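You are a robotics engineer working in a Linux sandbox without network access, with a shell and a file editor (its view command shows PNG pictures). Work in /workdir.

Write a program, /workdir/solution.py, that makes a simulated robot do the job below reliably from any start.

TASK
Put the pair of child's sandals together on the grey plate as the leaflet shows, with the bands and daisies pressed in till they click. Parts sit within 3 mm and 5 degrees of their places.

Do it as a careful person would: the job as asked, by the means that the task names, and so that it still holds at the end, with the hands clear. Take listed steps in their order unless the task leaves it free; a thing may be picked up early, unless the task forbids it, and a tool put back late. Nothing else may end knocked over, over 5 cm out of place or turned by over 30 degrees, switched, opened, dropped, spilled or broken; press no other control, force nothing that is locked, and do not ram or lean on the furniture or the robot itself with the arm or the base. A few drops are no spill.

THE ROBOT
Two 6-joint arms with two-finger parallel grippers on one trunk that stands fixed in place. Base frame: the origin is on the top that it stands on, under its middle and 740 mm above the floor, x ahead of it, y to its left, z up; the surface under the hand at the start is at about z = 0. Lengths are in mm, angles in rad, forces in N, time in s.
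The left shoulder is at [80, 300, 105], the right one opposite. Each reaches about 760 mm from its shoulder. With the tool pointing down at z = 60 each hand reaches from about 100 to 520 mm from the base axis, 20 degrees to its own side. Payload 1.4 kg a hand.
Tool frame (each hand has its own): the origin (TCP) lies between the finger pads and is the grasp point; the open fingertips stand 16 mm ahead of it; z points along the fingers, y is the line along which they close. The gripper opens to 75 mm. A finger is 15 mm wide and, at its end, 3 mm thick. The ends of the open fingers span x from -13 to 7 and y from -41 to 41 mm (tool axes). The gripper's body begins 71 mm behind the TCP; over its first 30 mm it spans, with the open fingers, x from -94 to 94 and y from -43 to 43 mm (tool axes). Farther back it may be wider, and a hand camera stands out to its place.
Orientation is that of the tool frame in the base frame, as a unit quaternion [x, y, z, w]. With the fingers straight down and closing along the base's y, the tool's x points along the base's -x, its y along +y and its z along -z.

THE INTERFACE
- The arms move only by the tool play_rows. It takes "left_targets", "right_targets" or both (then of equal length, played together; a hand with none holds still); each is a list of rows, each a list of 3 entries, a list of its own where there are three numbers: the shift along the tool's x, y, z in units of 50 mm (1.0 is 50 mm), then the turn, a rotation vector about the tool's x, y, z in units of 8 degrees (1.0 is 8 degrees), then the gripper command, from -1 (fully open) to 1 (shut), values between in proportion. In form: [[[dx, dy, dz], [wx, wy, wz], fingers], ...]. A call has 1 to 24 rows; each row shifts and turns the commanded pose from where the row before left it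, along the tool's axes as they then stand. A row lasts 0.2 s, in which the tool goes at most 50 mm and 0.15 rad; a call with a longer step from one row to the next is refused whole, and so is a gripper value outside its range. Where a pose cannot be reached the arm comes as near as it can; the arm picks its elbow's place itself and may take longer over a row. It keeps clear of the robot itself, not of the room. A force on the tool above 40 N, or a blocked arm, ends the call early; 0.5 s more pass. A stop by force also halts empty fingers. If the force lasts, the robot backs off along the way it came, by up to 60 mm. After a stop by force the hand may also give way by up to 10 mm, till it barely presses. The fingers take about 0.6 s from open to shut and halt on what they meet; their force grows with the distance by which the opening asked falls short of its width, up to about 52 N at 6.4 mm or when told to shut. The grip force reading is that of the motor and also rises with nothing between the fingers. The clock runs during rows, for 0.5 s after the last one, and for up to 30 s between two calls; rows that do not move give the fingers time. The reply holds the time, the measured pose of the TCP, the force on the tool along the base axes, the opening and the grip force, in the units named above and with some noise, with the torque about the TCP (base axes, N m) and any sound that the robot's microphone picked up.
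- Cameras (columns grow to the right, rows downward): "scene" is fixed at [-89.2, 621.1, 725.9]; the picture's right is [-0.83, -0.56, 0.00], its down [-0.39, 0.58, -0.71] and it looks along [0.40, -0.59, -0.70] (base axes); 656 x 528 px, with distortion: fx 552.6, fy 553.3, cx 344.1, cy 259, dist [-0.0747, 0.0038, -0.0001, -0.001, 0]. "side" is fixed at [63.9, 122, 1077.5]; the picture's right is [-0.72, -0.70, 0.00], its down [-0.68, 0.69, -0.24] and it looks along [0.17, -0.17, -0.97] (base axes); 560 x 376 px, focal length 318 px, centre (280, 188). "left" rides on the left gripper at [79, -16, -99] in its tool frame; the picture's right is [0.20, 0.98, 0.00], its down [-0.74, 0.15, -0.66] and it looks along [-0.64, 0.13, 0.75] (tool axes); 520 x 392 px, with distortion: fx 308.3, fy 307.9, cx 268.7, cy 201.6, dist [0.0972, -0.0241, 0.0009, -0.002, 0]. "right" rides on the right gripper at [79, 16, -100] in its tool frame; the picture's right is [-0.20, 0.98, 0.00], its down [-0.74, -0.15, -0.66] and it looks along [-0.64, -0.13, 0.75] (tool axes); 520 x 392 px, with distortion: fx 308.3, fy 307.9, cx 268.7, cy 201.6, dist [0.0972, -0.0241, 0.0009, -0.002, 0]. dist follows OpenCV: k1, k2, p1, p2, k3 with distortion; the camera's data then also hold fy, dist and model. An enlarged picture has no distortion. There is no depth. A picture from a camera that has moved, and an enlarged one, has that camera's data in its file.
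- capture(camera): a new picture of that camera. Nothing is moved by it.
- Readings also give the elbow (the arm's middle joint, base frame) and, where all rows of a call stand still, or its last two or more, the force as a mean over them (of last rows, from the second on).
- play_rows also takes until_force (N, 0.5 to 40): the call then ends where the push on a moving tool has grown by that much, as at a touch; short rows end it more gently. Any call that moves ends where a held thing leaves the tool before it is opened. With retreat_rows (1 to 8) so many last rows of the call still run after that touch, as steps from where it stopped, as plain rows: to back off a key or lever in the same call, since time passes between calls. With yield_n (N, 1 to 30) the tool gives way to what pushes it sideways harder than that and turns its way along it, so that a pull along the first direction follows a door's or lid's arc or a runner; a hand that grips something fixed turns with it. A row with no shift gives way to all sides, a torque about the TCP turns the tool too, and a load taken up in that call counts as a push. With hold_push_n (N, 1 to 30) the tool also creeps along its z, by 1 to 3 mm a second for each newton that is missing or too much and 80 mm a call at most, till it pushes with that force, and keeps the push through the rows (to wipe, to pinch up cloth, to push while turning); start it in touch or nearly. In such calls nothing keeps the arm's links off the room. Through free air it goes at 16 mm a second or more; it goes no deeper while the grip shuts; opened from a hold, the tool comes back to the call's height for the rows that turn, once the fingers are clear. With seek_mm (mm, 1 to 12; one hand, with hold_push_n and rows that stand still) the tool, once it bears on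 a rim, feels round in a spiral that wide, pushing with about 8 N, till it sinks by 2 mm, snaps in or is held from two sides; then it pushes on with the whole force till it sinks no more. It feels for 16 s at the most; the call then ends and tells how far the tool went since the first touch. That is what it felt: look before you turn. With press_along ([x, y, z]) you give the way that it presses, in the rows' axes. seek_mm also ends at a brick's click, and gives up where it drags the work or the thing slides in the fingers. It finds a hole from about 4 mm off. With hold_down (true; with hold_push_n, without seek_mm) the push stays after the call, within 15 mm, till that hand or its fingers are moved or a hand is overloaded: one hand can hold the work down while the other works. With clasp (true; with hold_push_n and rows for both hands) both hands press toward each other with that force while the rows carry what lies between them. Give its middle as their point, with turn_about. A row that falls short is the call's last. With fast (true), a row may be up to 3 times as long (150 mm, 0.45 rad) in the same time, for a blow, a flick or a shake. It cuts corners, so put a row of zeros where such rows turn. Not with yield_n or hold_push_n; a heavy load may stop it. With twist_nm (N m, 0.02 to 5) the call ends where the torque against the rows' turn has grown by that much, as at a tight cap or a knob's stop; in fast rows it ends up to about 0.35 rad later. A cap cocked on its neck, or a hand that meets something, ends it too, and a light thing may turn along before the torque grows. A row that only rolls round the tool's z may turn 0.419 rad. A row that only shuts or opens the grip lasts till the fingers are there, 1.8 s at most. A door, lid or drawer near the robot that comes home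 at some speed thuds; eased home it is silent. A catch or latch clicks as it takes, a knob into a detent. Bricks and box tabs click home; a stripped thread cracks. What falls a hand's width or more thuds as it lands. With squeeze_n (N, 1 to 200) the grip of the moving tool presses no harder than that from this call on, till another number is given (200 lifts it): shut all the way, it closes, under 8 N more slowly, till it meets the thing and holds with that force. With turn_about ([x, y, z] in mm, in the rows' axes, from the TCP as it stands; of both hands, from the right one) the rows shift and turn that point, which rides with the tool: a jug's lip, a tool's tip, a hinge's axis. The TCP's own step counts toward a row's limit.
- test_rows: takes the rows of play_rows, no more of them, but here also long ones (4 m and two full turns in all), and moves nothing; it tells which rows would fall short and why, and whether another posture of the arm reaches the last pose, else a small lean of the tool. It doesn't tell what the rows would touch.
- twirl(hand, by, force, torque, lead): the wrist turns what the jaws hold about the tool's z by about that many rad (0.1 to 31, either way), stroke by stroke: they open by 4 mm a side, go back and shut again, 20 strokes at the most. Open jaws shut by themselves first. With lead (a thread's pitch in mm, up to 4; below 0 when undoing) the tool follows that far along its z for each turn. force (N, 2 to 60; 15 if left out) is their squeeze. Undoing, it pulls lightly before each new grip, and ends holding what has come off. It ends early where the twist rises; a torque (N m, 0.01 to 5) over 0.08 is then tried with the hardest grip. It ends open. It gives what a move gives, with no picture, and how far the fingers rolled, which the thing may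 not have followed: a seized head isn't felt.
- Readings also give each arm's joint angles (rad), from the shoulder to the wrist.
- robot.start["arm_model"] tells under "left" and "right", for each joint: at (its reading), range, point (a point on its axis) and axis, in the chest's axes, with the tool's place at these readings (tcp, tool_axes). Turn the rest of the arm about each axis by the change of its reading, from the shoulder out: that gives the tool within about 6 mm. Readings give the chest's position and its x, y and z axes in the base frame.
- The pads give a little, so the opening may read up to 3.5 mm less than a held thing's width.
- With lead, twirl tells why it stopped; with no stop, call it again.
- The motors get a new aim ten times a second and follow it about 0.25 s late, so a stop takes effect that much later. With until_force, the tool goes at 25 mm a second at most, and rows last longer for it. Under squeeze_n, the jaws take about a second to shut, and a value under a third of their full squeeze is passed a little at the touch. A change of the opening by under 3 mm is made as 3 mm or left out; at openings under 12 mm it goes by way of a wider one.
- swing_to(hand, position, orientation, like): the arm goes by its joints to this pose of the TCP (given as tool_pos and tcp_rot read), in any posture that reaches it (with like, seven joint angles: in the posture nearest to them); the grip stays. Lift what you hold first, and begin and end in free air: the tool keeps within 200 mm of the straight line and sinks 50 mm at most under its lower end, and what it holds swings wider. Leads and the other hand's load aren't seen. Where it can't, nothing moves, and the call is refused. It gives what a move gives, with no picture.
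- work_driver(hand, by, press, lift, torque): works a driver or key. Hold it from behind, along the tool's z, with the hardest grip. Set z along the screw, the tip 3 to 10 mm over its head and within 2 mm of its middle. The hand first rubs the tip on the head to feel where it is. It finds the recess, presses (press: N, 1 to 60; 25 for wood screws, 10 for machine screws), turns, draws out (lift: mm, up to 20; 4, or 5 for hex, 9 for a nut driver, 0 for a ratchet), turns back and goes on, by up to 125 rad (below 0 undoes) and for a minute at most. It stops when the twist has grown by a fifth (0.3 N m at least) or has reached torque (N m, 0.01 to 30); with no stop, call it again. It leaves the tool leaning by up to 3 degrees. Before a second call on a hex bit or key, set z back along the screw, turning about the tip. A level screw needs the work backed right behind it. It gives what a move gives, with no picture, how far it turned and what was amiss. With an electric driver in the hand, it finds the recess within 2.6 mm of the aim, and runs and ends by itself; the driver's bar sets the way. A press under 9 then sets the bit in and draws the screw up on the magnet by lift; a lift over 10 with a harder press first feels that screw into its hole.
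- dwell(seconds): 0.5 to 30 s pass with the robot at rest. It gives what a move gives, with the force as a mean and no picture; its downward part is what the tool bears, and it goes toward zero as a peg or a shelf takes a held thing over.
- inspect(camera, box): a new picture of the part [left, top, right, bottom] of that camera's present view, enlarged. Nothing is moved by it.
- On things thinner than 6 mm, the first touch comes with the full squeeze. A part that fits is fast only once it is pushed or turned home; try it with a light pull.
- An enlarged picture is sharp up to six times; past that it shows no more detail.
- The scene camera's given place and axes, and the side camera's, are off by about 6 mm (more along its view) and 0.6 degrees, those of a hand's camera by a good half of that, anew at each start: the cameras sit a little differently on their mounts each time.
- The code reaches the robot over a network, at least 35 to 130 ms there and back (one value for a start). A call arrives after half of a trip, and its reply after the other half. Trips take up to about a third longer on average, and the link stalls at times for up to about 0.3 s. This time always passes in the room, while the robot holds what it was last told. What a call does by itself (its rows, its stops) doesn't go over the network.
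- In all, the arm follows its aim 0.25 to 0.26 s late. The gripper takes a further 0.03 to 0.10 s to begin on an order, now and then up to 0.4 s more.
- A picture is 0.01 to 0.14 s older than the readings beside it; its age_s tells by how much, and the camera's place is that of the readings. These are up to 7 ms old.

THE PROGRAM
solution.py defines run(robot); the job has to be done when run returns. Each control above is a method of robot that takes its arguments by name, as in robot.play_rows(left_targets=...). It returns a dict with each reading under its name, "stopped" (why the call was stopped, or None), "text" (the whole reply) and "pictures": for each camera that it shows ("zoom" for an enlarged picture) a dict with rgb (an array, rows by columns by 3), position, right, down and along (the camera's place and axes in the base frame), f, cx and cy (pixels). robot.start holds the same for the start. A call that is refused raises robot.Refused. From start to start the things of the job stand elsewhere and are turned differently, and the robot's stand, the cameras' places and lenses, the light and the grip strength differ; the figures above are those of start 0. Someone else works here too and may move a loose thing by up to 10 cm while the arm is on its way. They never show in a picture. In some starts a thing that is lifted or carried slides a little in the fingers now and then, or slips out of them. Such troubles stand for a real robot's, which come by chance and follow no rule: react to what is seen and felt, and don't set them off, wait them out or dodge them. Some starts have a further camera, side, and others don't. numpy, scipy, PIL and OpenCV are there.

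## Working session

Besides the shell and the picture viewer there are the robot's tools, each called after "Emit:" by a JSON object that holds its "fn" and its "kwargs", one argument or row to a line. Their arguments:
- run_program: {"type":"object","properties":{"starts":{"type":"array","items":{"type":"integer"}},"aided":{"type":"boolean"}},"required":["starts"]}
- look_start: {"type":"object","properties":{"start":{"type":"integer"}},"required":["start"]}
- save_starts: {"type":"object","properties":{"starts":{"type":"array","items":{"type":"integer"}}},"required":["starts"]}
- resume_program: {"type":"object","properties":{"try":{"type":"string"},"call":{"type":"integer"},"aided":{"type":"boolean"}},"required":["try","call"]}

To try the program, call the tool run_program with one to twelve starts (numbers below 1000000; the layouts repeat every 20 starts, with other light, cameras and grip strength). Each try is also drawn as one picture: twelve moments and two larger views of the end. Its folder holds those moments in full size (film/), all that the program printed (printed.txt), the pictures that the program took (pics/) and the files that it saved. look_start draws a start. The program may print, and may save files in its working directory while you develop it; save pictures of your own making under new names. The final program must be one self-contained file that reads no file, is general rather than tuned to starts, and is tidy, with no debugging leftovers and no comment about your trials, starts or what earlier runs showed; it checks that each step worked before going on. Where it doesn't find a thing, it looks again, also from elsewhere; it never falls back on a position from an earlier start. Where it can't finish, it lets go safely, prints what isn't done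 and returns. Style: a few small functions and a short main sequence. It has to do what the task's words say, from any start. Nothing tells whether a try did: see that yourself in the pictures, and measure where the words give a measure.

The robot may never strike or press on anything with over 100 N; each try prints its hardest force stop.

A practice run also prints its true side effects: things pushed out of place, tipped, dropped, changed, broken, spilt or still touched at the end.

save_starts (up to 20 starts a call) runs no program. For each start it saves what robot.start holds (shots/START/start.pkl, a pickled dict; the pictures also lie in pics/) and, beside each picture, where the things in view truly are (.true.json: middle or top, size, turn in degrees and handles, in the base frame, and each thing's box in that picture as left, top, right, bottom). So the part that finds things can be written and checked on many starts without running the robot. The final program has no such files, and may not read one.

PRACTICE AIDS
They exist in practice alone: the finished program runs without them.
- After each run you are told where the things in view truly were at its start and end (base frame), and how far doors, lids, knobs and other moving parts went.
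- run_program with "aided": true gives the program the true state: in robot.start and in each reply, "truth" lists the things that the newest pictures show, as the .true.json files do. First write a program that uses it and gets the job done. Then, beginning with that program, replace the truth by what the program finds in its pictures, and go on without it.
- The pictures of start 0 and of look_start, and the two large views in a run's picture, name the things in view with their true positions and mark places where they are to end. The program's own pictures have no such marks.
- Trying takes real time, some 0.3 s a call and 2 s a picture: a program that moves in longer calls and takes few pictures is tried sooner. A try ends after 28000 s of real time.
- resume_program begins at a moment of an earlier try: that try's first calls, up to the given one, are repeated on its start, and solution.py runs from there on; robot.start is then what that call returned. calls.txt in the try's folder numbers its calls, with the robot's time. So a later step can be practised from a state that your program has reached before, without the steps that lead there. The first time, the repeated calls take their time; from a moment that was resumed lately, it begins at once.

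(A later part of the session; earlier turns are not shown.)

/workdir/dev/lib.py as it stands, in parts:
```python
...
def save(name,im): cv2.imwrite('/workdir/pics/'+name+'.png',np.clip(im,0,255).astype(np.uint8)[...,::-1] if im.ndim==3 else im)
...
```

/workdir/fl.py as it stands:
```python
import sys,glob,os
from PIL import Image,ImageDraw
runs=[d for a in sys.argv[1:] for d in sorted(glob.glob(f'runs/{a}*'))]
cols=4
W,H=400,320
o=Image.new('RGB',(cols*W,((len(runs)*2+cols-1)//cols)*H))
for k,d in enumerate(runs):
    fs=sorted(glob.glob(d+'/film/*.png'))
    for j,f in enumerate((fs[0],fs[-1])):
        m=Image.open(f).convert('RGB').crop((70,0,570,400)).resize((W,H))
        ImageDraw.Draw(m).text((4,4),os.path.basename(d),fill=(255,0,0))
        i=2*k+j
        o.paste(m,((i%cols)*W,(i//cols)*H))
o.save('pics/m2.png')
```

View /workdir/pics/m2.png

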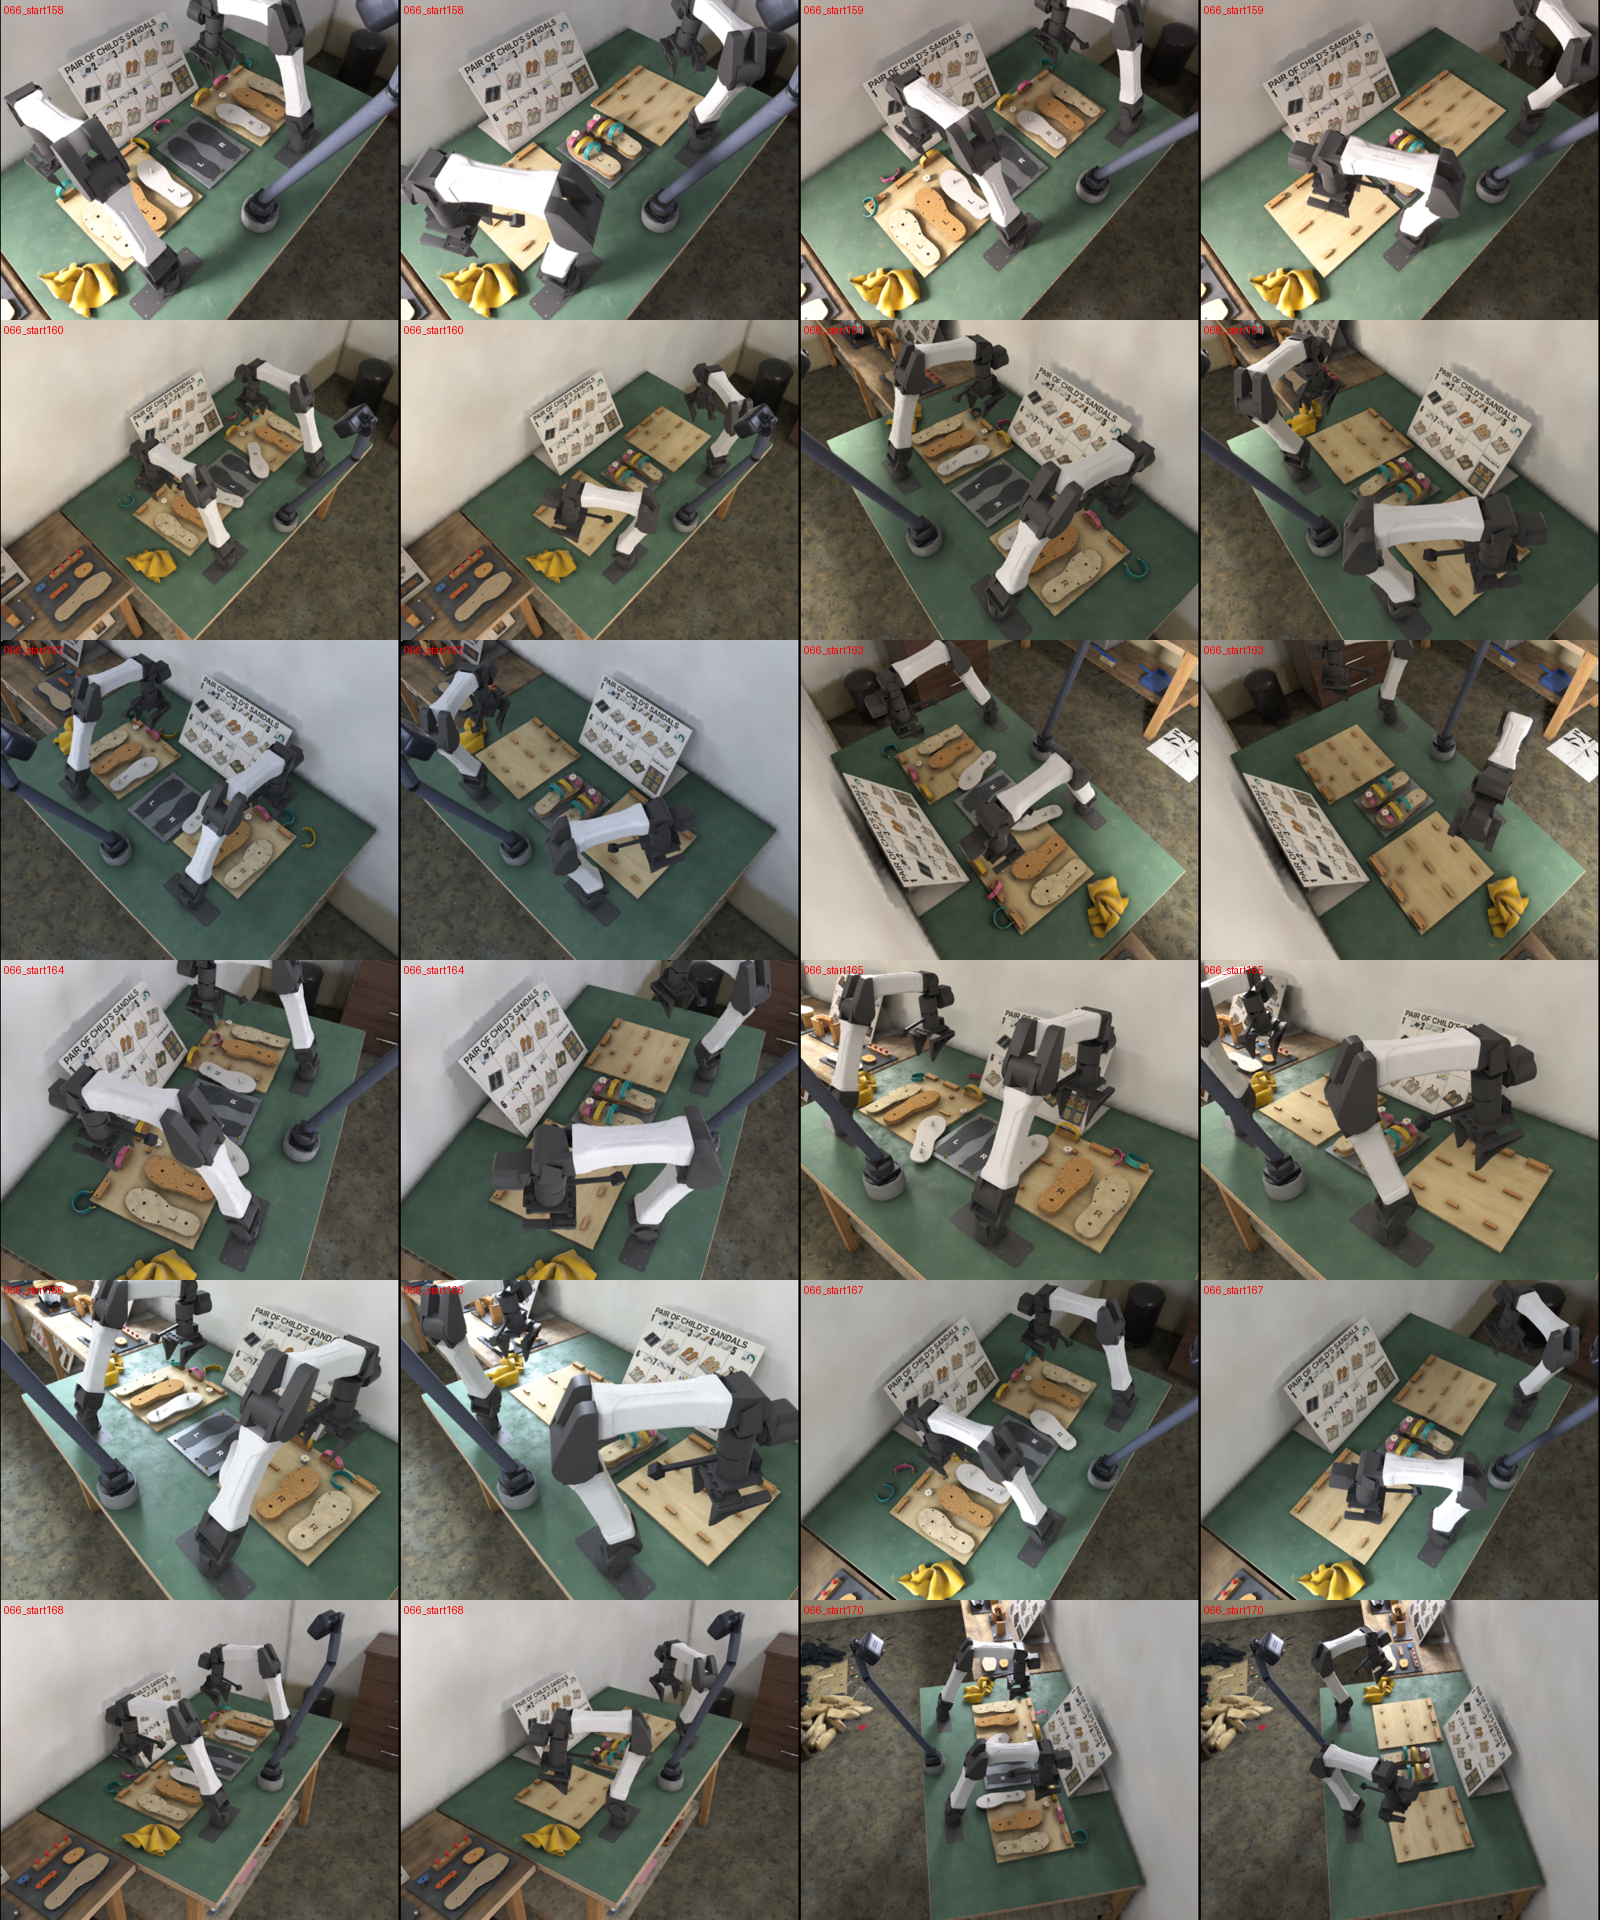

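Emit:
{"fn": "run_program", "kwargs": {
  "starts": [70409,70511,70612,70713,70814,70915,71016,71117,71200,71306,71407,71510]
}}

```text
start 70409: the program ran to its end; ended at 1138 s after 985 calls; force stops 0; side effects: none; picture: runs/067_start70409/film.png
truly, at the start (base frame, mm): sandal assembly plate middle [264.0, 24.0, 8.0], turned -96.0 degrees; left sandal tread middle [273.0, 207.0, 29.0], turned 0.0 degrees; left cork platform middle [273.0, 307.0, 23.0], turned 0.0 degrees; left footbed middle [273.0, 407.0, 19.0], turned 0.0 degrees; right sandal tread middle [179.0, -113.0, 21.0], turned -155.0 degrees; right cork platform middle [260.0, -272.0, 23.0], turned 3.0 degrees; right footbed middle [264.0, -372.0, 19.0], turned 3.0 degrees; instep band middle [513.0, 432.0, 8.0], turned -23.0 degrees; middle band middle [443.0, 257.0, 30.0], turned -95.0 degrees; left toe band middle [495.0, 335.0, 8.0], turned 78.0 degrees; daisy stud middle [429.0, 138.0, 12.0], turned 177.0 degrees; instep band middle [442.0, -375.0, 40.0], turned 3.0 degrees; middle band middle [433.0, -160.0, 32.0], turned 3.0 degrees; right toe band middle [438.0, -270.0, 31.0], turned 3.0 degrees; daisy stud middle [386.0, -180.0, 15.0], turned -80.0 degrees; left sandal parts board middle [315.0, 308.0, 11.0], turned -90.0 degrees
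truly, at the end (base frame, mm): sandal assembly plate middle [264.0, 24.0, 8.0], turned -96.0 degrees; left sandal tread middle [269.0, 75.0, 21.0], turned -6.0 degrees; left cork platform middle [269.0, 74.0, 21.0], turned -6.0 degrees; left footbed middle [269.0, 74.0, 31.0], turned -6.0 degrees; right sandal tread middle [259.0, -24.0, 21.0], turned -6.0 degrees; right cork platform middle [259.0, -24.0, 21.0], turned -6.0 degrees; right footbed middle [259.0, -24.0, 31.0], turned -6.0 degrees; instep band middle [263.0, 79.0, 51.0], turned -6.0 degrees; middle band middle [303.0, 71.0, 43.0], turned -6.0 degrees; left toe band middle [341.0, 65.0, 42.0], turned -5.0 degrees; daisy stud middle [341.0, 65.0, 64.0], turned 145.0 degrees; instep band middle [252.0, -27.0, 51.0], turned 174.0 degrees; middle band middle [292.0, -28.0, 43.0], turned -6.0 degrees; right toe band middle [331.0, -29.0, 42.0], turned -6.0 degrees; daisy stud middle [331.0, -29.0, 64.0], turned -34.0 degrees; left sandal parts board middle [315.0, 308.0, 11.0], turned -90.0 degrees
Both sandals are put together.

start 70511: the program ran to its end; ended at 1230 s after 1031 calls; force stops 0; side effects: none; picture: runs/067_start70511/film.png
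truly, at the start (base frame, mm): sandal assembly plate middle [280.0, 25.0, 8.0], turned -90.0 degrees; left sandal tread middle [238.0, 200.0, 29.0], turned 4.0 degrees; left cork platform middle [273.0, 307.0, 23.0], turned 0.0 degrees; left footbed middle [273.0, 407.0, 19.0], turned 0.0 degrees; right sandal tread middle [286.0, -135.0, 26.0], turned 6.0 degrees; right cork platform middle [262.0, -271.0, 23.0], turned 6.0 degrees; right footbed middle [271.0, -370.0, 19.0], turned 6.0 degrees; instep band middle [469.0, 457.0, 9.0], turned -135.0 degrees; middle band middle [503.0, 278.0, 8.0], turned 41.0 degrees; left toe band middle [451.0, 313.0, 31.0], turned 0.0 degrees; daisy stud middle [399.0, 152.0, 7.0], turned -155.0 degrees; instep band middle [508.0, -333.0, 30.0], turned -98.0 degrees; middle band middle [466.0, -172.0, 22.0], turned 5.0 degrees; right toe band middle [430.0, -310.0, 16.0], turned -179.0 degrees; daisy stud middle [383.0, -209.0, 21.0], turned -84.0 degrees; left sandal parts board middle [315.0, 308.0, 11.0], turned -90.0 degrees
truly, at the end (base frame, mm): sandal assembly plate middle [280.0, 25.0, 8.0], turned -90.0 degrees; left sandal tread middle [280.0, 75.0, 21.0], turned 0.0 degrees; left cork platform middle [279.0, 75.0, 21.0], turned 0.0 degrees; left footbed middle [279.0, 75.0, 31.0], turned 0.0 degrees; right sandal tread middle [280.0, -24.0, 21.0], turned 0.0 degrees; right cork platform middle [280.0, -24.0, 21.0], turned 0.0 degrees; right footbed middle [279.0, -24.0, 31.0], turned 0.0 degrees; instep band middle [273.0, 79.0, 51.0], turned 1.0 degrees; middle band middle [313.0, 76.0, 43.0], turned 0.0 degrees; left toe band middle [352.0, 74.0, 42.0], turned -180.0 degrees; daisy stud middle [352.0,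 74.0, 64.0], turned -150.0 degrees; instep band middle [273.0, -28.0, 51.0], turned 0.0 degrees; middle band middle [313.0, -24.0, 43.0], turned 0.0 degrees; right toe band middle [352.0, -21.0, 42.0], turned -180.0 degrees; daisy stud middle [352.0, -21.0, 64.0], turned -15.0 degrees; left sandal parts board middle [314.0, 308.0, 11.0], turned -90.0 degrees
Both sandals are put together.

start 70612: the program ran to its end; ended at 1051 s after 884 calls; force stops 0; side effects: none; picture: runs/067_start70612/film.png
truly, at the start (base frame, mm): sandal assembly plate middle [329.0, -65.0, 8.0], turned -93.0 degrees; left sandal tread middle [322.0, 49.0, 25.0], turned 159.0 degrees; left cork platform middle [323.0, 207.0, 23.0], turned 0.0 degrees; left footbed middle [323.0, 307.0, 19.0], turned 0.0 degrees; right sandal tread middle [323.0, -261.0, 29.0], turned -2.0 degrees; right cork platform middle [320.0, -361.0, 23.0], turned -2.0 degrees; right footbed middle [317.0, -461.0, 19.0], turned -2.0 degrees; instep band middle [500.0, 353.0, 13.0], turned -154.0 degrees; middle band middle [501.0, 103.0, 32.0], turned 0.0 degrees; left toe band middle [501.0, 213.0, 31.0], turned 0.0 degrees; daisy stud middle [450.0, 158.0, 21.0], turned -90.0 degrees; instep band middle [535.0, -446.0, 13.0], turned -12.0 degrees; middle band middle [501.0, -262.0, 32.0], turned -2.0 degrees; right toe band middle [498.0, -372.0, 31.0], turned -2.0 degrees; daisy stud middle [464.0, -238.0, 15.0], turned 91.0 degrees; right sandal parts board middle [362.0, -363.0, 11.0], turned -92.0 degrees
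truly, at the end (base frame, mm): sandal assembly plate middle [329.0, -65.0, 8.0], turned -93.0 degrees; left sandal tread middle [331.0, -17.0, 21.0], turned -3.0 degrees; left cork platform middle [331.0, -17.0, 21.0], turned -3.0 degrees; left footbed middle [331.0, -16.0, 31.0], turned -3.0 degrees; right sandal tread middle [326.0, -116.0, 21.0], turned -4.0 degrees; right cork platform middle [326.0, -116.0, 21.0], turned -3.0 degrees; right footbed middle [326.0, -116.0, 31.0], turned -3.0 degrees; instep band middle [325.0, -13.0, 51.0], turned -4.0 degrees; middle band middle [364.0, -18.0, 43.0], turned -3.0 degrees; left toe band middle [403.0, -23.0, 42.0], turned -3.0 degrees; daisy stud middle [403.0, -23.0, 64.0], turned -92.0 degrees; instep band middle [319.0, -119.0, 51.0], turned -4.0 degrees; middle band middle [359.0, -118.0, 43.0], turned 177.0 degrees; right toe band middle [398.0, -118.0, 42.0], turned -3.0 degrees; daisy stud middle [398.0, -118.0, 64.0], turned 87.0 degrees; duster middle [264.0, 455.0, 19.0], its own corners [[333.0, 500.0, 1.0], [312.0, 426.0, 18.0], [174.0, 404.0, 1.0], [177.0, 486.0, 11.0]], 24% lying open
Both sandals are put together.

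start 70713: the program ran to its end; ended at 1070 s after 928 calls; force stops 0; side effects: none; picture: runs/067_start70713/film.png
truly, at the start (base frame, mm): sandal assembly plate middle [269.0, 27.0, 8.0], turned -95.0 degrees; left sandal tread middle [264.0, 206.0, 29.0], turned 0.0 degrees; left cork platform middle [265.0, 306.0, 23.0], turned 0.0 degrees; left footbed middle [265.0, 406.0, 19.0], turned 0.0 degrees; right sandal tread middle [260.0, -164.0, 29.0], turned 0.0 degrees; right cork platform middle [260.0, -264.0, 23.0], turned 0.0 degrees; right footbed middle [259.0, -364.0, 19.0], turned 0.0 degrees; instep band middle [443.0, 415.0, 40.0], turned 0.0 degrees; middle band middle [442.0, 200.0, 32.0], turned 0.0 degrees; left toe band middle [465.0, 310.0, 19.0], turned -9.0 degrees; daisy stud middle [398.0, 300.0, 15.0], turned -11.0 degrees; instep band middle [497.0, -394.0, 8.0], turned -28.0 degrees; middle band middle [438.0, -161.0, 32.0], turned 0.0 degrees; right toe band middle [502.0, -189.0, 8.0], turned 163.0 degrees; daisy stud middle [387.0, -215.0, 21.0], turned -90.0 degrees; left sandal parts board middle [307.0, 306.0, 11.0], turned -90.0 degrees
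truly, at the end (base frame, mm): sandal assembly plate middle [269.0, 27.0, 8.0], turned -95.0 degrees; left sandal tread middle [273.0, 77.0, 21.0], turned -5.0 degrees; left cork platform middle [272.0, 77.0, 21.0], turned -6.0 degrees; left footbed middle [273.0, 77.0, 31.0], turned -5.0 degrees; right sandal tread middle [263.0, -23.0, 21.0], turned -6.0 degrees; right cork platform middle [263.0, -24.0, 21.0], turned -6.0 degrees; right footbed middle [263.0, -23.0, 31.0], turned -6.0 degrees; instep band middle [266.0, 81.0, 51.0], turned -6.0 degrees; middle band middle [306.0, 74.0, 43.0], turned 175.0 degrees; left toe band middle [344.0, 67.0, 42.0], turned 174.0 degrees; daisy stud middle [344.0, 67.0, 64.0], turned -35.0 degrees; instep band middle [256.0, -27.0, 51.0], turned -6.0 degrees; middle band middle [296.0, -27.0, 43.0], turned -6.0 degrees; right toe band middle [335.0, -29.0, 42.0], turned 174.0 degrees; daisy stud middle [335.0, -29.0, 64.0], turned -37.0 degrees; left sandal parts board middle [307.0, 306.0, 11.0], turned -90.0 degrees
Both sandals are put together.

start 70814: the program ran to its end; ended at 1062 s after 878 calls; force stops 0; side effects: none; picture: runs/067_start70814/film.png
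truly, at the start (base frame, mm): sandal assembly plate middle [257.0, 34.0, 8.0], turned -94.0 degrees; left sandal tread middle [208.0, 158.0, 25.0], turned -163.0 degrees; left cork platform middle [273.0, 307.0, 23.0], turned 0.0 degrees; left footbed middle [273.0, 407.0, 19.0], turned 0.0 degrees; right sandal tread middle [222.0, -133.0, 25.0], turned -22.0 degrees; right cork platform middle [256.0, -272.0, 23.0], turned -1.0 degrees; right footbed middle [255.0, -372.0, 19.0], turned -1.0 degrees; instep band middle [451.0, 418.0, 40.0], turned 0.0 degrees; middle band middle [435.0, 113.0, 8.0], turned 17.0 degrees; left toe band middle [489.0, 341.0, 21.0], turned 180.0 degrees; daisy stud middle [422.0, 311.0, 15.0], turned -135.0 degrees; instep band middle [455.0, -385.0, 21.0], turned 179.0 degrees; middle band middle [435.0, -170.0, 32.0], turned -1.0 degrees; right toe band middle [434.0, -279.0, 31.0], turned -1.0 degrees; daisy stud middle [383.0, -184.0, 15.0], turned 53.0 degrees; left sandal parts board middle [315.0, 308.0, 11.0], turned -90.0 degrees
truly, at the end (base frame, mm): sandal assembly plate middle [257.0, 34.0, 8.0], turned -94.0 degrees; left sandal tread middle [261.0, 83.0, 21.0], turned -4.0 degrees; left cork platform middle [260.0, 83.0, 21.0], turned -4.0 degrees; left footbed middle [260.0, 82.0, 31.0], turned -4.0 degrees; right sandal tread middle [253.0, -15.0, 21.0], turned -5.0 degrees; right cork platform middle [253.0, -15.0, 21.0], turned -5.0 degrees; right footbed middle [253.0, -15.0, 31.0], turned -5.0 degrees; instep band middle [254.0, 87.0, 51.0], turned -4.0 degrees; middle band middle [294.0, 80.0, 43.0], turned -4.0 degrees; left toe band middle [332.0, 75.0, 42.0], turned -4.0 degrees; daisy stud middle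 [332.0, 75.0, 64.0], turned -154.0 degrees; instep band middle [246.0, -18.0, 51.0], turned -5.0 degrees; middle band middle [286.0, -18.0, 43.0], turned 175.0 degrees; right toe band middle [325.0, -19.0, 42.0], turned 175.0 degrees; daisy stud middle [325.0, -19.0, 64.0], turned -95.0 degrees; left sandal parts board middle [315.0, 308.0, 11.0], turned -90.0 degrees
Both sandals are put together.

start 70915: the program ran to its end; ended at 1124 s after 1002 calls; force stops 0; side effects: none; picture: runs/067_start70915/film.png
truly, at the start (base frame, mm): sandal assembly plate middle [312.0, 128.0, 8.0], turned -95.0 degrees; left sandal tread middle [323.0, 307.0, 29.0], turned 0.0 degrees; left cork platform middle [323.0, 407.0, 23.0], turned 0.0 degrees; left footbed middle [323.0, 507.0, 19.0], turned 0.0 degrees; right sandal tread middle [306.0, -66.0, 29.0], turned 2.0 degrees; right cork platform middle [310.0, -166.0, 23.0], turned 2.0 degrees; right footbed middle [314.0, -266.0, 19.0], turned 2.0 degrees; instep band middle [497.0, 557.0, 20.0], turned 102.0 degrees; middle band middle [501.0, 303.0, 32.0], turned 0.0 degrees; left toe band middle [501.0, 413.0, 31.0], turned 0.0 degrees; daisy stud middle [462.0, 364.0, 17.0], turned -68.0 degrees; instep band middle [539.0, -123.0, 8.0], turned -160.0 degrees; middle band middle [483.0, -54.0, 32.0], turned 2.0 degrees; right toe band middle [465.0, -134.0, 16.0], turned -100.0 degrees; daisy stud middle [461.0, -274.0, 15.0], turned 96.0 degrees; duster middle [264.0, 655.0, 19.0], its own corners [[333.0, 700.0, 1.0], [312.0, 626.0, 18.0], [174.0, 604.0, 1.0], [177.0, 686.0, 11.0]], 24% lying open
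truly, at the end (base frame, mm): sandal assembly plate middle [312.0, 128.0, 8.0], turned -95.0 degrees; left sandal tread middle [316.0, 176.0, 21.0], turned -5.0 degrees; left cork platform middle [317.0, 176.0, 21.0], turned -6.0 degrees; left footbed middle [317.0, 176.0, 31.0], turned -6.0 degrees; right sandal tread middle [309.0, 79.0, 21.0], turned -5.0 degrees; right cork platform middle [309.0, 78.0, 21.0], turned -5.0 degrees; right footbed middle [309.0, 79.0, 31.0], turned -5.0 degrees; instep band middle [311.0, 181.0, 51.0], turned 174.0 degrees; middle band middle [350.0, 173.0, 43.0], turned 174.0 degrees; left toe band middle [388.0, 167.0, 42.0], turned -6.0 degrees; daisy stud middle [388.0, 167.0, 64.0], turned -92.0 degrees; instep band middle [303.0, 75.0, 51.0], turned 175.0 degrees; middle band middle [343.0, 75.0, 43.0], turned -5.0 degrees; right toe band middle [382.0, 74.0, 42.0], turned 175.0 degrees; daisy stud middle [382.0, 74.0, 64.0], turned 142.0 degrees; left sandal parts board middle [365.0, 408.0, 11.0], turned -90.0 degrees
Both sandals are put together.

start 71016: the program ran to its end; ended at 1217 s after 973 calls; force stops 0; side effects: none; picture: runs/067_start71016/film.png
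truly, at the start (base frame, mm): sandal assembly plate middle [280.0, 75.0, 8.0], turned -90.0 degrees; left sandal tread middle [273.0, 257.0, 29.0], turned 0.0 degrees; left cork platform middle [273.0, 357.0, 23.0], turned 0.0 degrees; left footbed middle [273.0, 457.0, 19.0], turned 0.0 degrees; right sandal tread middle [196.0, -82.0, 26.0], turned -172.0 degrees; right cork platform middle [273.0, -207.0, 23.0], turned 0.0 degrees; right footbed middle [273.0, -307.0, 19.0], turned 0.0 degrees; instep band middle [431.0, 548.0, 8.0], turned 102.0 degrees; middle band middle [437.0, 231.0, 16.0], turned 83.0 degrees; left toe band middle [487.0, 351.0, 9.0], turned -104.0 degrees; daisy stud middle [411.0, 362.0, 15.0], turned -34.0 degrees; instep band middle [446.0, -359.0, 20.0], turned 74.0 degrees; middle band middle [451.0, -103.0, 32.0], turned 0.0 degrees; right toe band middle [465.0, -242.0, 22.0], turned -19.0 degrees; daisy stud middle [355.0, -81.0, 15.0], turned -132.0 degrees; left sandal parts board middle [315.0, 358.0, 11.0], turned -90.0 degrees
truly, at the end (base frame, mm): sandal assembly plate middle [280.0, 75.0, 8.0], turned -90.0 degrees; left sandal tread middle [280.0, 125.0, 21.0], turned 1.0 degrees; left cork platform middle [279.0, 125.0, 21.0], turned 1.0 degrees; left footbed middle [279.0, 125.0, 31.0], turned 1.0 degrees; right sandal tread middle [280.0, 25.0, 21.0], turned -1.0 degrees; right cork platform middle [279.0, 25.0, 21.0], turned -1.0 degrees; right footbed middle [279.0, 26.0, 31.0], turned -1.0 degrees; instep band middle [273.0, 129.0, 51.0], turned -179.0 degrees; middle band middle [313.0, 126.0, 43.0], turned -179.0 degrees; left toe band middle [352.0, 124.0, 42.0], turned 1.0 degrees; daisy stud middle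 [352.0, 124.0, 64.0], turned 151.0 degrees; instep band middle [273.0, 22.0, 51.0], turned 179.0 degrees; middle band middle [313.0, 24.0, 43.0], turned -1.0 degrees; right toe band middle [352.0, 26.0, 42.0], turned -1.0 degrees; daisy stud middle [352.0, 26.0, 64.0], turned -152.0 degrees; left sandal parts board middle [315.0, 358.0, 11.0], turned -90.0 degrees
Both sandals are put together.

start 71117: the program ran to its end; ended at 1112 s after 1012 calls; force stops 0; side effects: none; picture: runs/067_start71117/film.png
truly, at the start (base frame, mm): sandal assembly plate middle [259.0, 124.0, 8.0], turned -82.0 degrees; left sandal tread middle [273.0, 307.0, 29.0], turned 0.0 degrees; left cork platform middle [273.0, 407.0, 23.0], turned 0.0 degrees; left footbed middle [273.0, 507.0, 19.0], turned 0.0 degrees; right sandal tread middle [246.0, -39.0, 29.0], turned 15.0 degrees; right cork platform middle [273.0, -157.0, 23.0], turned 0.0 degrees; right footbed middle [273.0, -257.0, 19.0], turned 0.0 degrees; instep band middle [536.0, 444.0, 17.0], turned -69.0 degrees; middle band middle [451.0, 303.0, 32.0], turned 0.0 degrees; left toe band middle [541.0, 425.0, 8.0], turned -69.0 degrees; daisy stud middle [400.0, 358.0, 21.0], turned -90.0 degrees; instep band middle [470.0, -336.0, 8.0], turned -62.0 degrees; middle band middle [451.0, -53.0, 32.0], turned 0.0 degrees; right toe band middle [440.0, -206.0, 16.0], turned -174.0 degrees; daisy stud middle [424.0, -144.0, 14.0], turned 53.0 degrees; duster middle [214.0, 655.0, 19.0], its own corners [[283.0, 700.0, 1.0], [262.0, 626.0, 18.0], [124.0, 604.0, 1.0], [127.0, 686.0, 11.0]], 24% lying open
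truly, at the end (base frame, mm): sandal assembly plate middle [259.0, 124.0, 8.0], turned -82.0 degrees; left sandal tread middle [252.0, 174.0, 21.0], turned 8.0 degrees; left cork platform middle [252.0, 174.0, 21.0], turned 8.0 degrees; left footbed middle [252.0, 174.0, 31.0], turned 8.0 degrees; right sandal tread middle [266.0, 76.0, 21.0], turned 8.0 degrees; right cork platform middle [266.0, 76.0, 21.0], turned 8.0 degrees; right footbed middle [266.0, 76.0, 31.0], turned 8.0 degrees; instep band middle [246.0, 177.0, 51.0], turned -172.0 degrees; middle band middle [286.0, 179.0, 43.0], turned 8.0 degrees; left toe band middle [325.0, 182.0, 42.0], turned 7.0 degrees; daisy stud middle [325.0, 182.0, 64.0], turned 97.0 degrees; instep band middle [260.0, 71.0, 51.0], turned -172.0 degrees; middle band middle [299.0, 80.0, 43.0], turned 7.0 degrees; right toe band middle [338.0, 88.0, 42.0], turned 8.0 degrees; daisy stud middle [338.0, 88.0, 64.0], turned 154.0 degrees; left sandal parts board middle [315.0, 408.0, 11.0], turned -90.0 degrees
Both sandals are put together.

start 71200: the program ran to its end; ended at 1232 s after 1065 calls; force stops 0; side effects: none; picture: runs/067_start71200/film.png
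truly, at the start (base frame, mm): sandal assembly plate middle [310.0, -40.0, 8.0], turned -90.0 degrees; left sandal tread middle [277.0, 95.0, 25.0], turned 23.0 degrees; left cork platform middle [301.0, 240.0, 23.0], turned 5.0 degrees; left footbed middle [293.0, 340.0, 19.0], turned 5.0 degrees; right sandal tread middle [285.0, -170.0, 29.0], turned 142.0 degrees; right cork platform middle [303.0, -322.0, 23.0], turned 0.0 degrees; right footbed middle [303.0, -422.0, 19.0], turned 0.0 degrees; instep band middle [553.0, 379.0, 8.0], turned -93.0 degrees; middle band middle [487.0, 151.0, 32.0], turned 5.0 degrees; left toe band middle [585.0, 272.0, 8.0], turned 119.0 degrees; daisy stud middle [434.0, 274.0, 15.0], turned -36.0 degrees; instep band middle [485.0, -379.0, 19.0], turned -74.0 degrees; middle band middle [481.0, -218.0, 32.0], turned 0.0 degrees; right toe band middle [563.0, -312.0, 8.0], turned 92.0 degrees; daisy stud middle [439.0, -245.0, 15.0], turned -131.0 degrees; right sandal parts board middle [345.0, -323.0, 11.0], turned -90.0 degrees
truly, at the end (base frame, mm): sandal assembly plate middle [310.0, -40.0, 8.0], turned -90.0 degrees; left sandal tread middle [311.0, 9.0, 21.0], turned 0.0 degrees; left cork platform middle [310.0, 9.0, 21.0], turned 0.0 degrees; left footbed middle [310.0, 9.0, 31.0], turned 0.0 degrees; right sandal tread middle [310.0, -90.0, 21.0], turned 0.0 degrees; right cork platform middle [310.0, -91.0, 21.0], turned 0.0 degrees; right footbed middle [310.0, -91.0, 31.0], turned 0.0 degrees; instep band middle [304.0, 13.0, 51.0], turned -180.0 degrees; middle band middle [344.0, 10.0, 43.0], turned 0.0 degrees; left toe band middle [383.0, 7.0, 42.0], turned -180.0 degrees; daisy stud middle [383.0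, 7.0, 64.0], turned -29.0 degrees; instep band middle [303.0, -95.0, 51.0], turned 180.0 degrees; middle band middle [343.0, -91.0, 43.0], turned 180.0 degrees; right toe band middle [382.0, -89.0, 42.0], turned 0.0 degrees; daisy stud middle [382.0, -89.0, 64.0], turned -150.0 degrees; duster middle [264.0, 505.0, 19.0], its own corners [[333.0, 550.0, 1.0], [312.0, 476.0, 18.0], [174.0, 454.0, 1.0], [177.0, 536.0, 11.0]], 24% lying open
Both sandals are put together.

start 71306: the program ran to its end; ended at 1152 s after 1057 calls; force stops 0; side effects: none; picture: runs/067_start71306/film.png
truly, at the start (base frame, mm): sandal assembly plate middle [327.0, -9.0, 8.0], turned -90.0 degrees; left sandal tread middle [319.0, 192.0, 29.0], turned 1.0 degrees; left cork platform middle [317.0, 292.0, 23.0], turned 1.0 degrees; left footbed middle [314.0, 392.0, 19.0], turned 1.0 degrees; right sandal tread middle [292.0, -130.0, 26.0], turned -143.0 degrees; right cork platform middle [320.0, -291.0, 23.0], turned 0.0 degrees; right footbed middle [320.0, -391.0, 19.0], turned 0.0 degrees; instep band middle [500.0, 422.0, 23.0], turned 68.0 degrees; middle band middle [582.0, 305.0, 8.0], turned 63.0 degrees; left toe band middle [494.0, 302.0, 31.0], turned 1.0 degrees; daisy stud middle [471.0, 196.0, 15.0], turned 120.0 degrees; instep band middle [463.0, -355.0, 16.0], turned 59.0 degrees; middle band middle [498.0, -187.0, 32.0], turned 0.0 degrees; right toe band middle [498.0, -297.0, 31.0], turned 0.0 degrees; daisy stud middle [447.0, -242.0, 21.0], turned -90.0 degrees; left sandal parts board middle [359.0, 293.0, 11.0], turned -89.0 degrees
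truly, at the end (base frame, mm): sandal assembly plate middle [327.0, -9.0, 8.0], turned -90.0 degrees; left sandal tread middle [328.0, 40.0, 21.0], turned 1.0 degrees; left cork platform middle [328.0, 40.0, 21.0], turned 1.0 degrees; left footbed middle [329.0, 40.0, 31.0], turned 1.0 degrees; right sandal tread middle [328.0, -58.0, 21.0], turned 0.0 degrees; right cork platform middle [328.0, -58.0, 21.0], turned 0.0 degrees; right footbed middle [328.0, -58.0, 31.0], turned 0.0 degrees; instep band middle [322.0, 44.0, 51.0], turned -180.0 degrees; middle band middle [362.0, 41.0, 43.0], turned 1.0 degrees; left toe band middle [401.0, 39.0, 42.0], turned 0.0 degrees; daisy stud middle [401.0, 39.0, 64.0], turned 91.0 degrees; instep band middle [321.0, -62.0, 51.0], turned 180.0 degrees; middle band middle [361.0, -59.0, 43.0], turned 0.0 degrees; right toe band middle [400.0, -57.0, 42.0], turned 0.0 degrees; daisy stud middle [400.0, -57.0, 64.0], turned -31.0 degrees; duster middle [264.0, 555.0, 19.0], its own corners [[333.0, 600.0, 1.0], [312.0, 526.0, 18.0], [174.0, 504.0, 1.0], [177.0, 586.0, 11.0]], 24% lying open
Both sandals are put together.

start 71407: the program ran to its end; ended at 1160 s after 1033 calls; force stops 0; side effects: none; picture: runs/067_start71407/film.png
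truly, at the start (base frame, mm): sandal assembly plate middle [303.0, 61.0, 8.0], turned -90.0 degrees; left sandal tread middle [323.0, 257.0, 29.0], turned 0.0 degrees; left cork platform middle [323.0, 357.0, 23.0], turned 0.0 degrees; left footbed middle [323.0, 457.0, 19.0], turned 0.0 degrees; right sandal tread middle [238.0, -68.0, 24.0], turned -16.0 degrees; right cork platform middle [313.0, -216.0, 23.0], turned 1.0 degrees; right footbed middle [315.0, -316.0, 19.0], turned 1.0 degrees; instep band middle [578.0, 465.0, 8.0], turned 160.0 degrees; middle band middle [467.0, 203.0, 13.0], turned -50.0 degrees; left toe band middle [585.0, 358.0, 8.0], turned 26.0 degrees; daisy stud middle [453.0, 384.0, 15.0], turned 178.0 degrees; instep band middle [493.0, -322.0, 40.0], turned 1.0 degrees; middle band middle [488.0, -107.0, 32.0], turned 1.0 degrees; right toe band middle [491.0, -217.0, 31.0], turned 1.0 degrees; daisy stud middle [446.0, -231.0, 15.0], turned 105.0 degrees; left sandal parts board middle [365.0, 358.0, 11.0], turned -90.0 degrees
truly, at the end (base frame, mm): sandal assembly plate middle [303.0, 61.0, 8.0], turned -90.0 degrees; left sandal tread middle [303.0, 109.0, 21.0], turned 0.0 degrees; left cork platform middle [303.0, 109.0, 21.0], turned 0.0 degrees; left footbed middle [303.0, 109.0, 31.0], turned 0.0 degrees; right sandal tread middle [303.0, 12.0, 21.0], turned 0.0 degrees; right cork platform middle [303.0, 12.0, 21.0], turned 0.0 degrees; right footbed middle [303.0, 12.0, 31.0], turned 0.0 degrees; instep band middle [297.0, 113.0, 51.0], turned 0.0 degrees; middle band middle [337.0, 109.0, 43.0], turned 180.0 degrees; left toe band middle [376.0, 107.0, 42.0], turned 0.0 degrees; daisy stud middle [376.0, 107.0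, 64.0], turned -92.0 degrees; instep band middle [296.0, 8.0, 51.0], turned -180.0 degrees; middle band middle [336.0, 11.0, 43.0], turned 0.0 degrees; right toe band middle [375.0, 13.0, 42.0], turned 0.0 degrees; daisy stud middle [375.0, 13.0, 64.0], turned 89.0 degrees; left sandal parts board middle [366.0, 357.0, 11.0], turned -90.0 degrees
Both sandals are put together.

start 71510: the program ran to its end; ended at 1209 s after 1015 calls; force stops 0; side effects: none; picture: runs/067_start71510/film.png
truly, at the start (base frame, mm): sandal assembly plate middle [330.0, -75.0, 8.0], turned -90.0 degrees; left sandal tread middle [275.0, 54.0, 26.0], turned 42.0 degrees; left cork platform middle [323.0, 207.0, 23.0], turned 0.0 degrees; left footbed middle [323.0, 307.0, 19.0], turned 0.0 degrees; right sandal tread middle [269.0, -236.0, 26.0], turned -179.0 degrees; right cork platform middle [317.0, -365.0, 23.0], turned 3.0 degrees; right footbed middle [322.0, -465.0, 19.0], turned 3.0 degrees; instep band middle [478.0, 372.0, 13.0], turned -114.0 degrees; middle band middle [501.0, 103.0, 32.0], turned 0.0 degrees; left toe band middle [546.0, 220.0, 25.0], turned 86.0 degrees; daisy stud middle [462.0, 93.0, 15.0], turned -29.0 degrees; instep band middle [553.0, -469.0, 8.0], turned -166.0 degrees; middle band middle [490.0, -252.0, 32.0], turned 3.0 degrees; right toe band middle [495.0, -362.0, 31.0], turned 3.0 degrees; daisy stud middle [453.0, -300.0, 17.0], turned -92.0 degrees; right sandal parts board middle [359.0, -363.0, 11.0], turned -87.0 degrees
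truly, at the end (base frame, mm): sandal assembly plate middle [330.0, -75.0, 8.0], turned -90.0 degrees; left sandal tread middle [330.0, -25.0, 21.0], turned 0.0 degrees; left cork platform middle [330.0, -25.0, 21.0], turned 1.0 degrees; left footbed middle [330.0, -25.0, 31.0], turned 0.0 degrees; right sandal tread middle [331.0, -124.0, 21.0], turned 0.0 degrees; right cork platform middle [331.0, -123.0, 21.0], turned 0.0 degrees; right footbed middle [331.0, -123.0, 31.0], turned 0.0 degrees; instep band middle [324.0, -21.0, 51.0], turned 1.0 degrees; middle band middle [364.0, -24.0, 43.0], turned 1.0 degrees; left toe band middle [403.0, -26.0, 42.0], turned 1.0 degrees; daisy stud middle [403.0, -26.0, 64.0], turned -29.0 degrees; instep band middle [324.0, -127.0, 51.0], turned 0.0 degrees; middle band middle [364.0, -124.0, 43.0], turned 180.0 degrees; right toe band middle [403.0, -122.0, 42.0], turned 180.0 degrees; daisy stud middle [403.0, -122.0, 64.0], turned -91.0 degrees; duster middle [264.0, 455.0, 19.0], its own corners [[333.0, 500.0, 1.0], [312.0, 426.0, 18.0], [174.0, 404.0, 1.0], [177.0, 486.0, 11.0]], 24% lying open
Both sandals are put together.
```

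```bash
cd /workdir; for d in runs/066_start* runs/067_start*; do echo -n "${d#*start}:$(awk '$4=="capture" && $1>90 {if ($1-l>25) n++; l=$1} END {print n+0}' $d/calls.txt) "; done; echo; python fl.py 067; cmp solution.py runs/067_start71510/solution.py && echo same; python -c "
from PIL import Image
im=Image.open('pics/m2.png'); im.resize((im.width*7//10,im.height*7//10)).save('pics/m2.png')"
```

```text
158:0 159:0 160:0 161:0 162:0 163:1 164:1 165:0 166:0 167:0 168:0 170:1 70409:1 70511:1 70612:0 70713:0 70814:0 70915:0 71016:0 71117:1 71200:1 71306:0 71407:0 71510:1 
same
```

View /workdir/pics/m2.png

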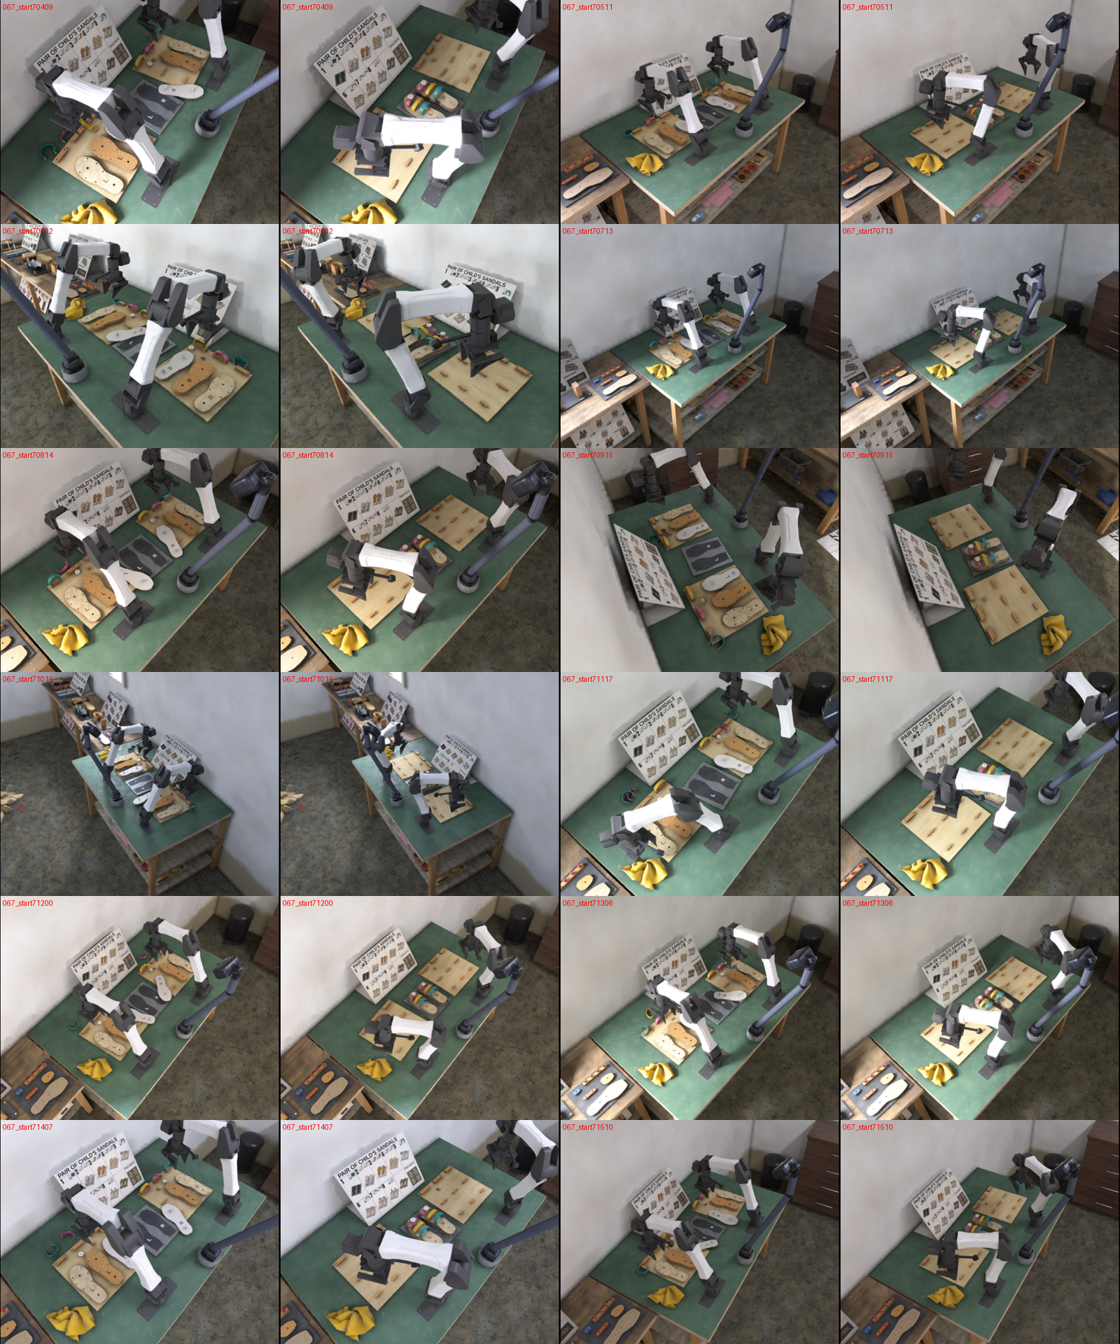

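View /workdir/runs/067_start71407/film.png

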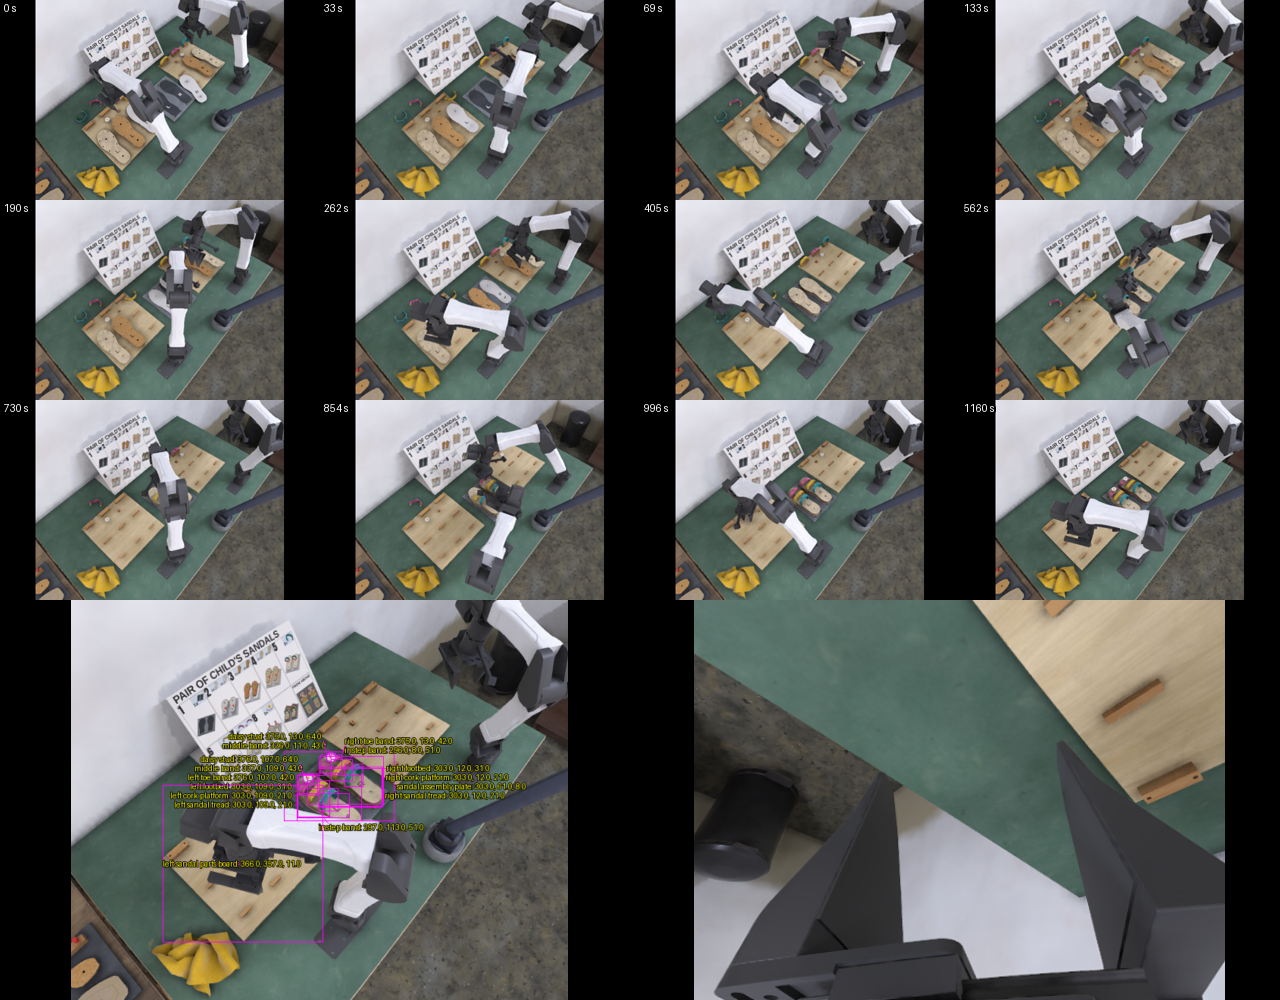

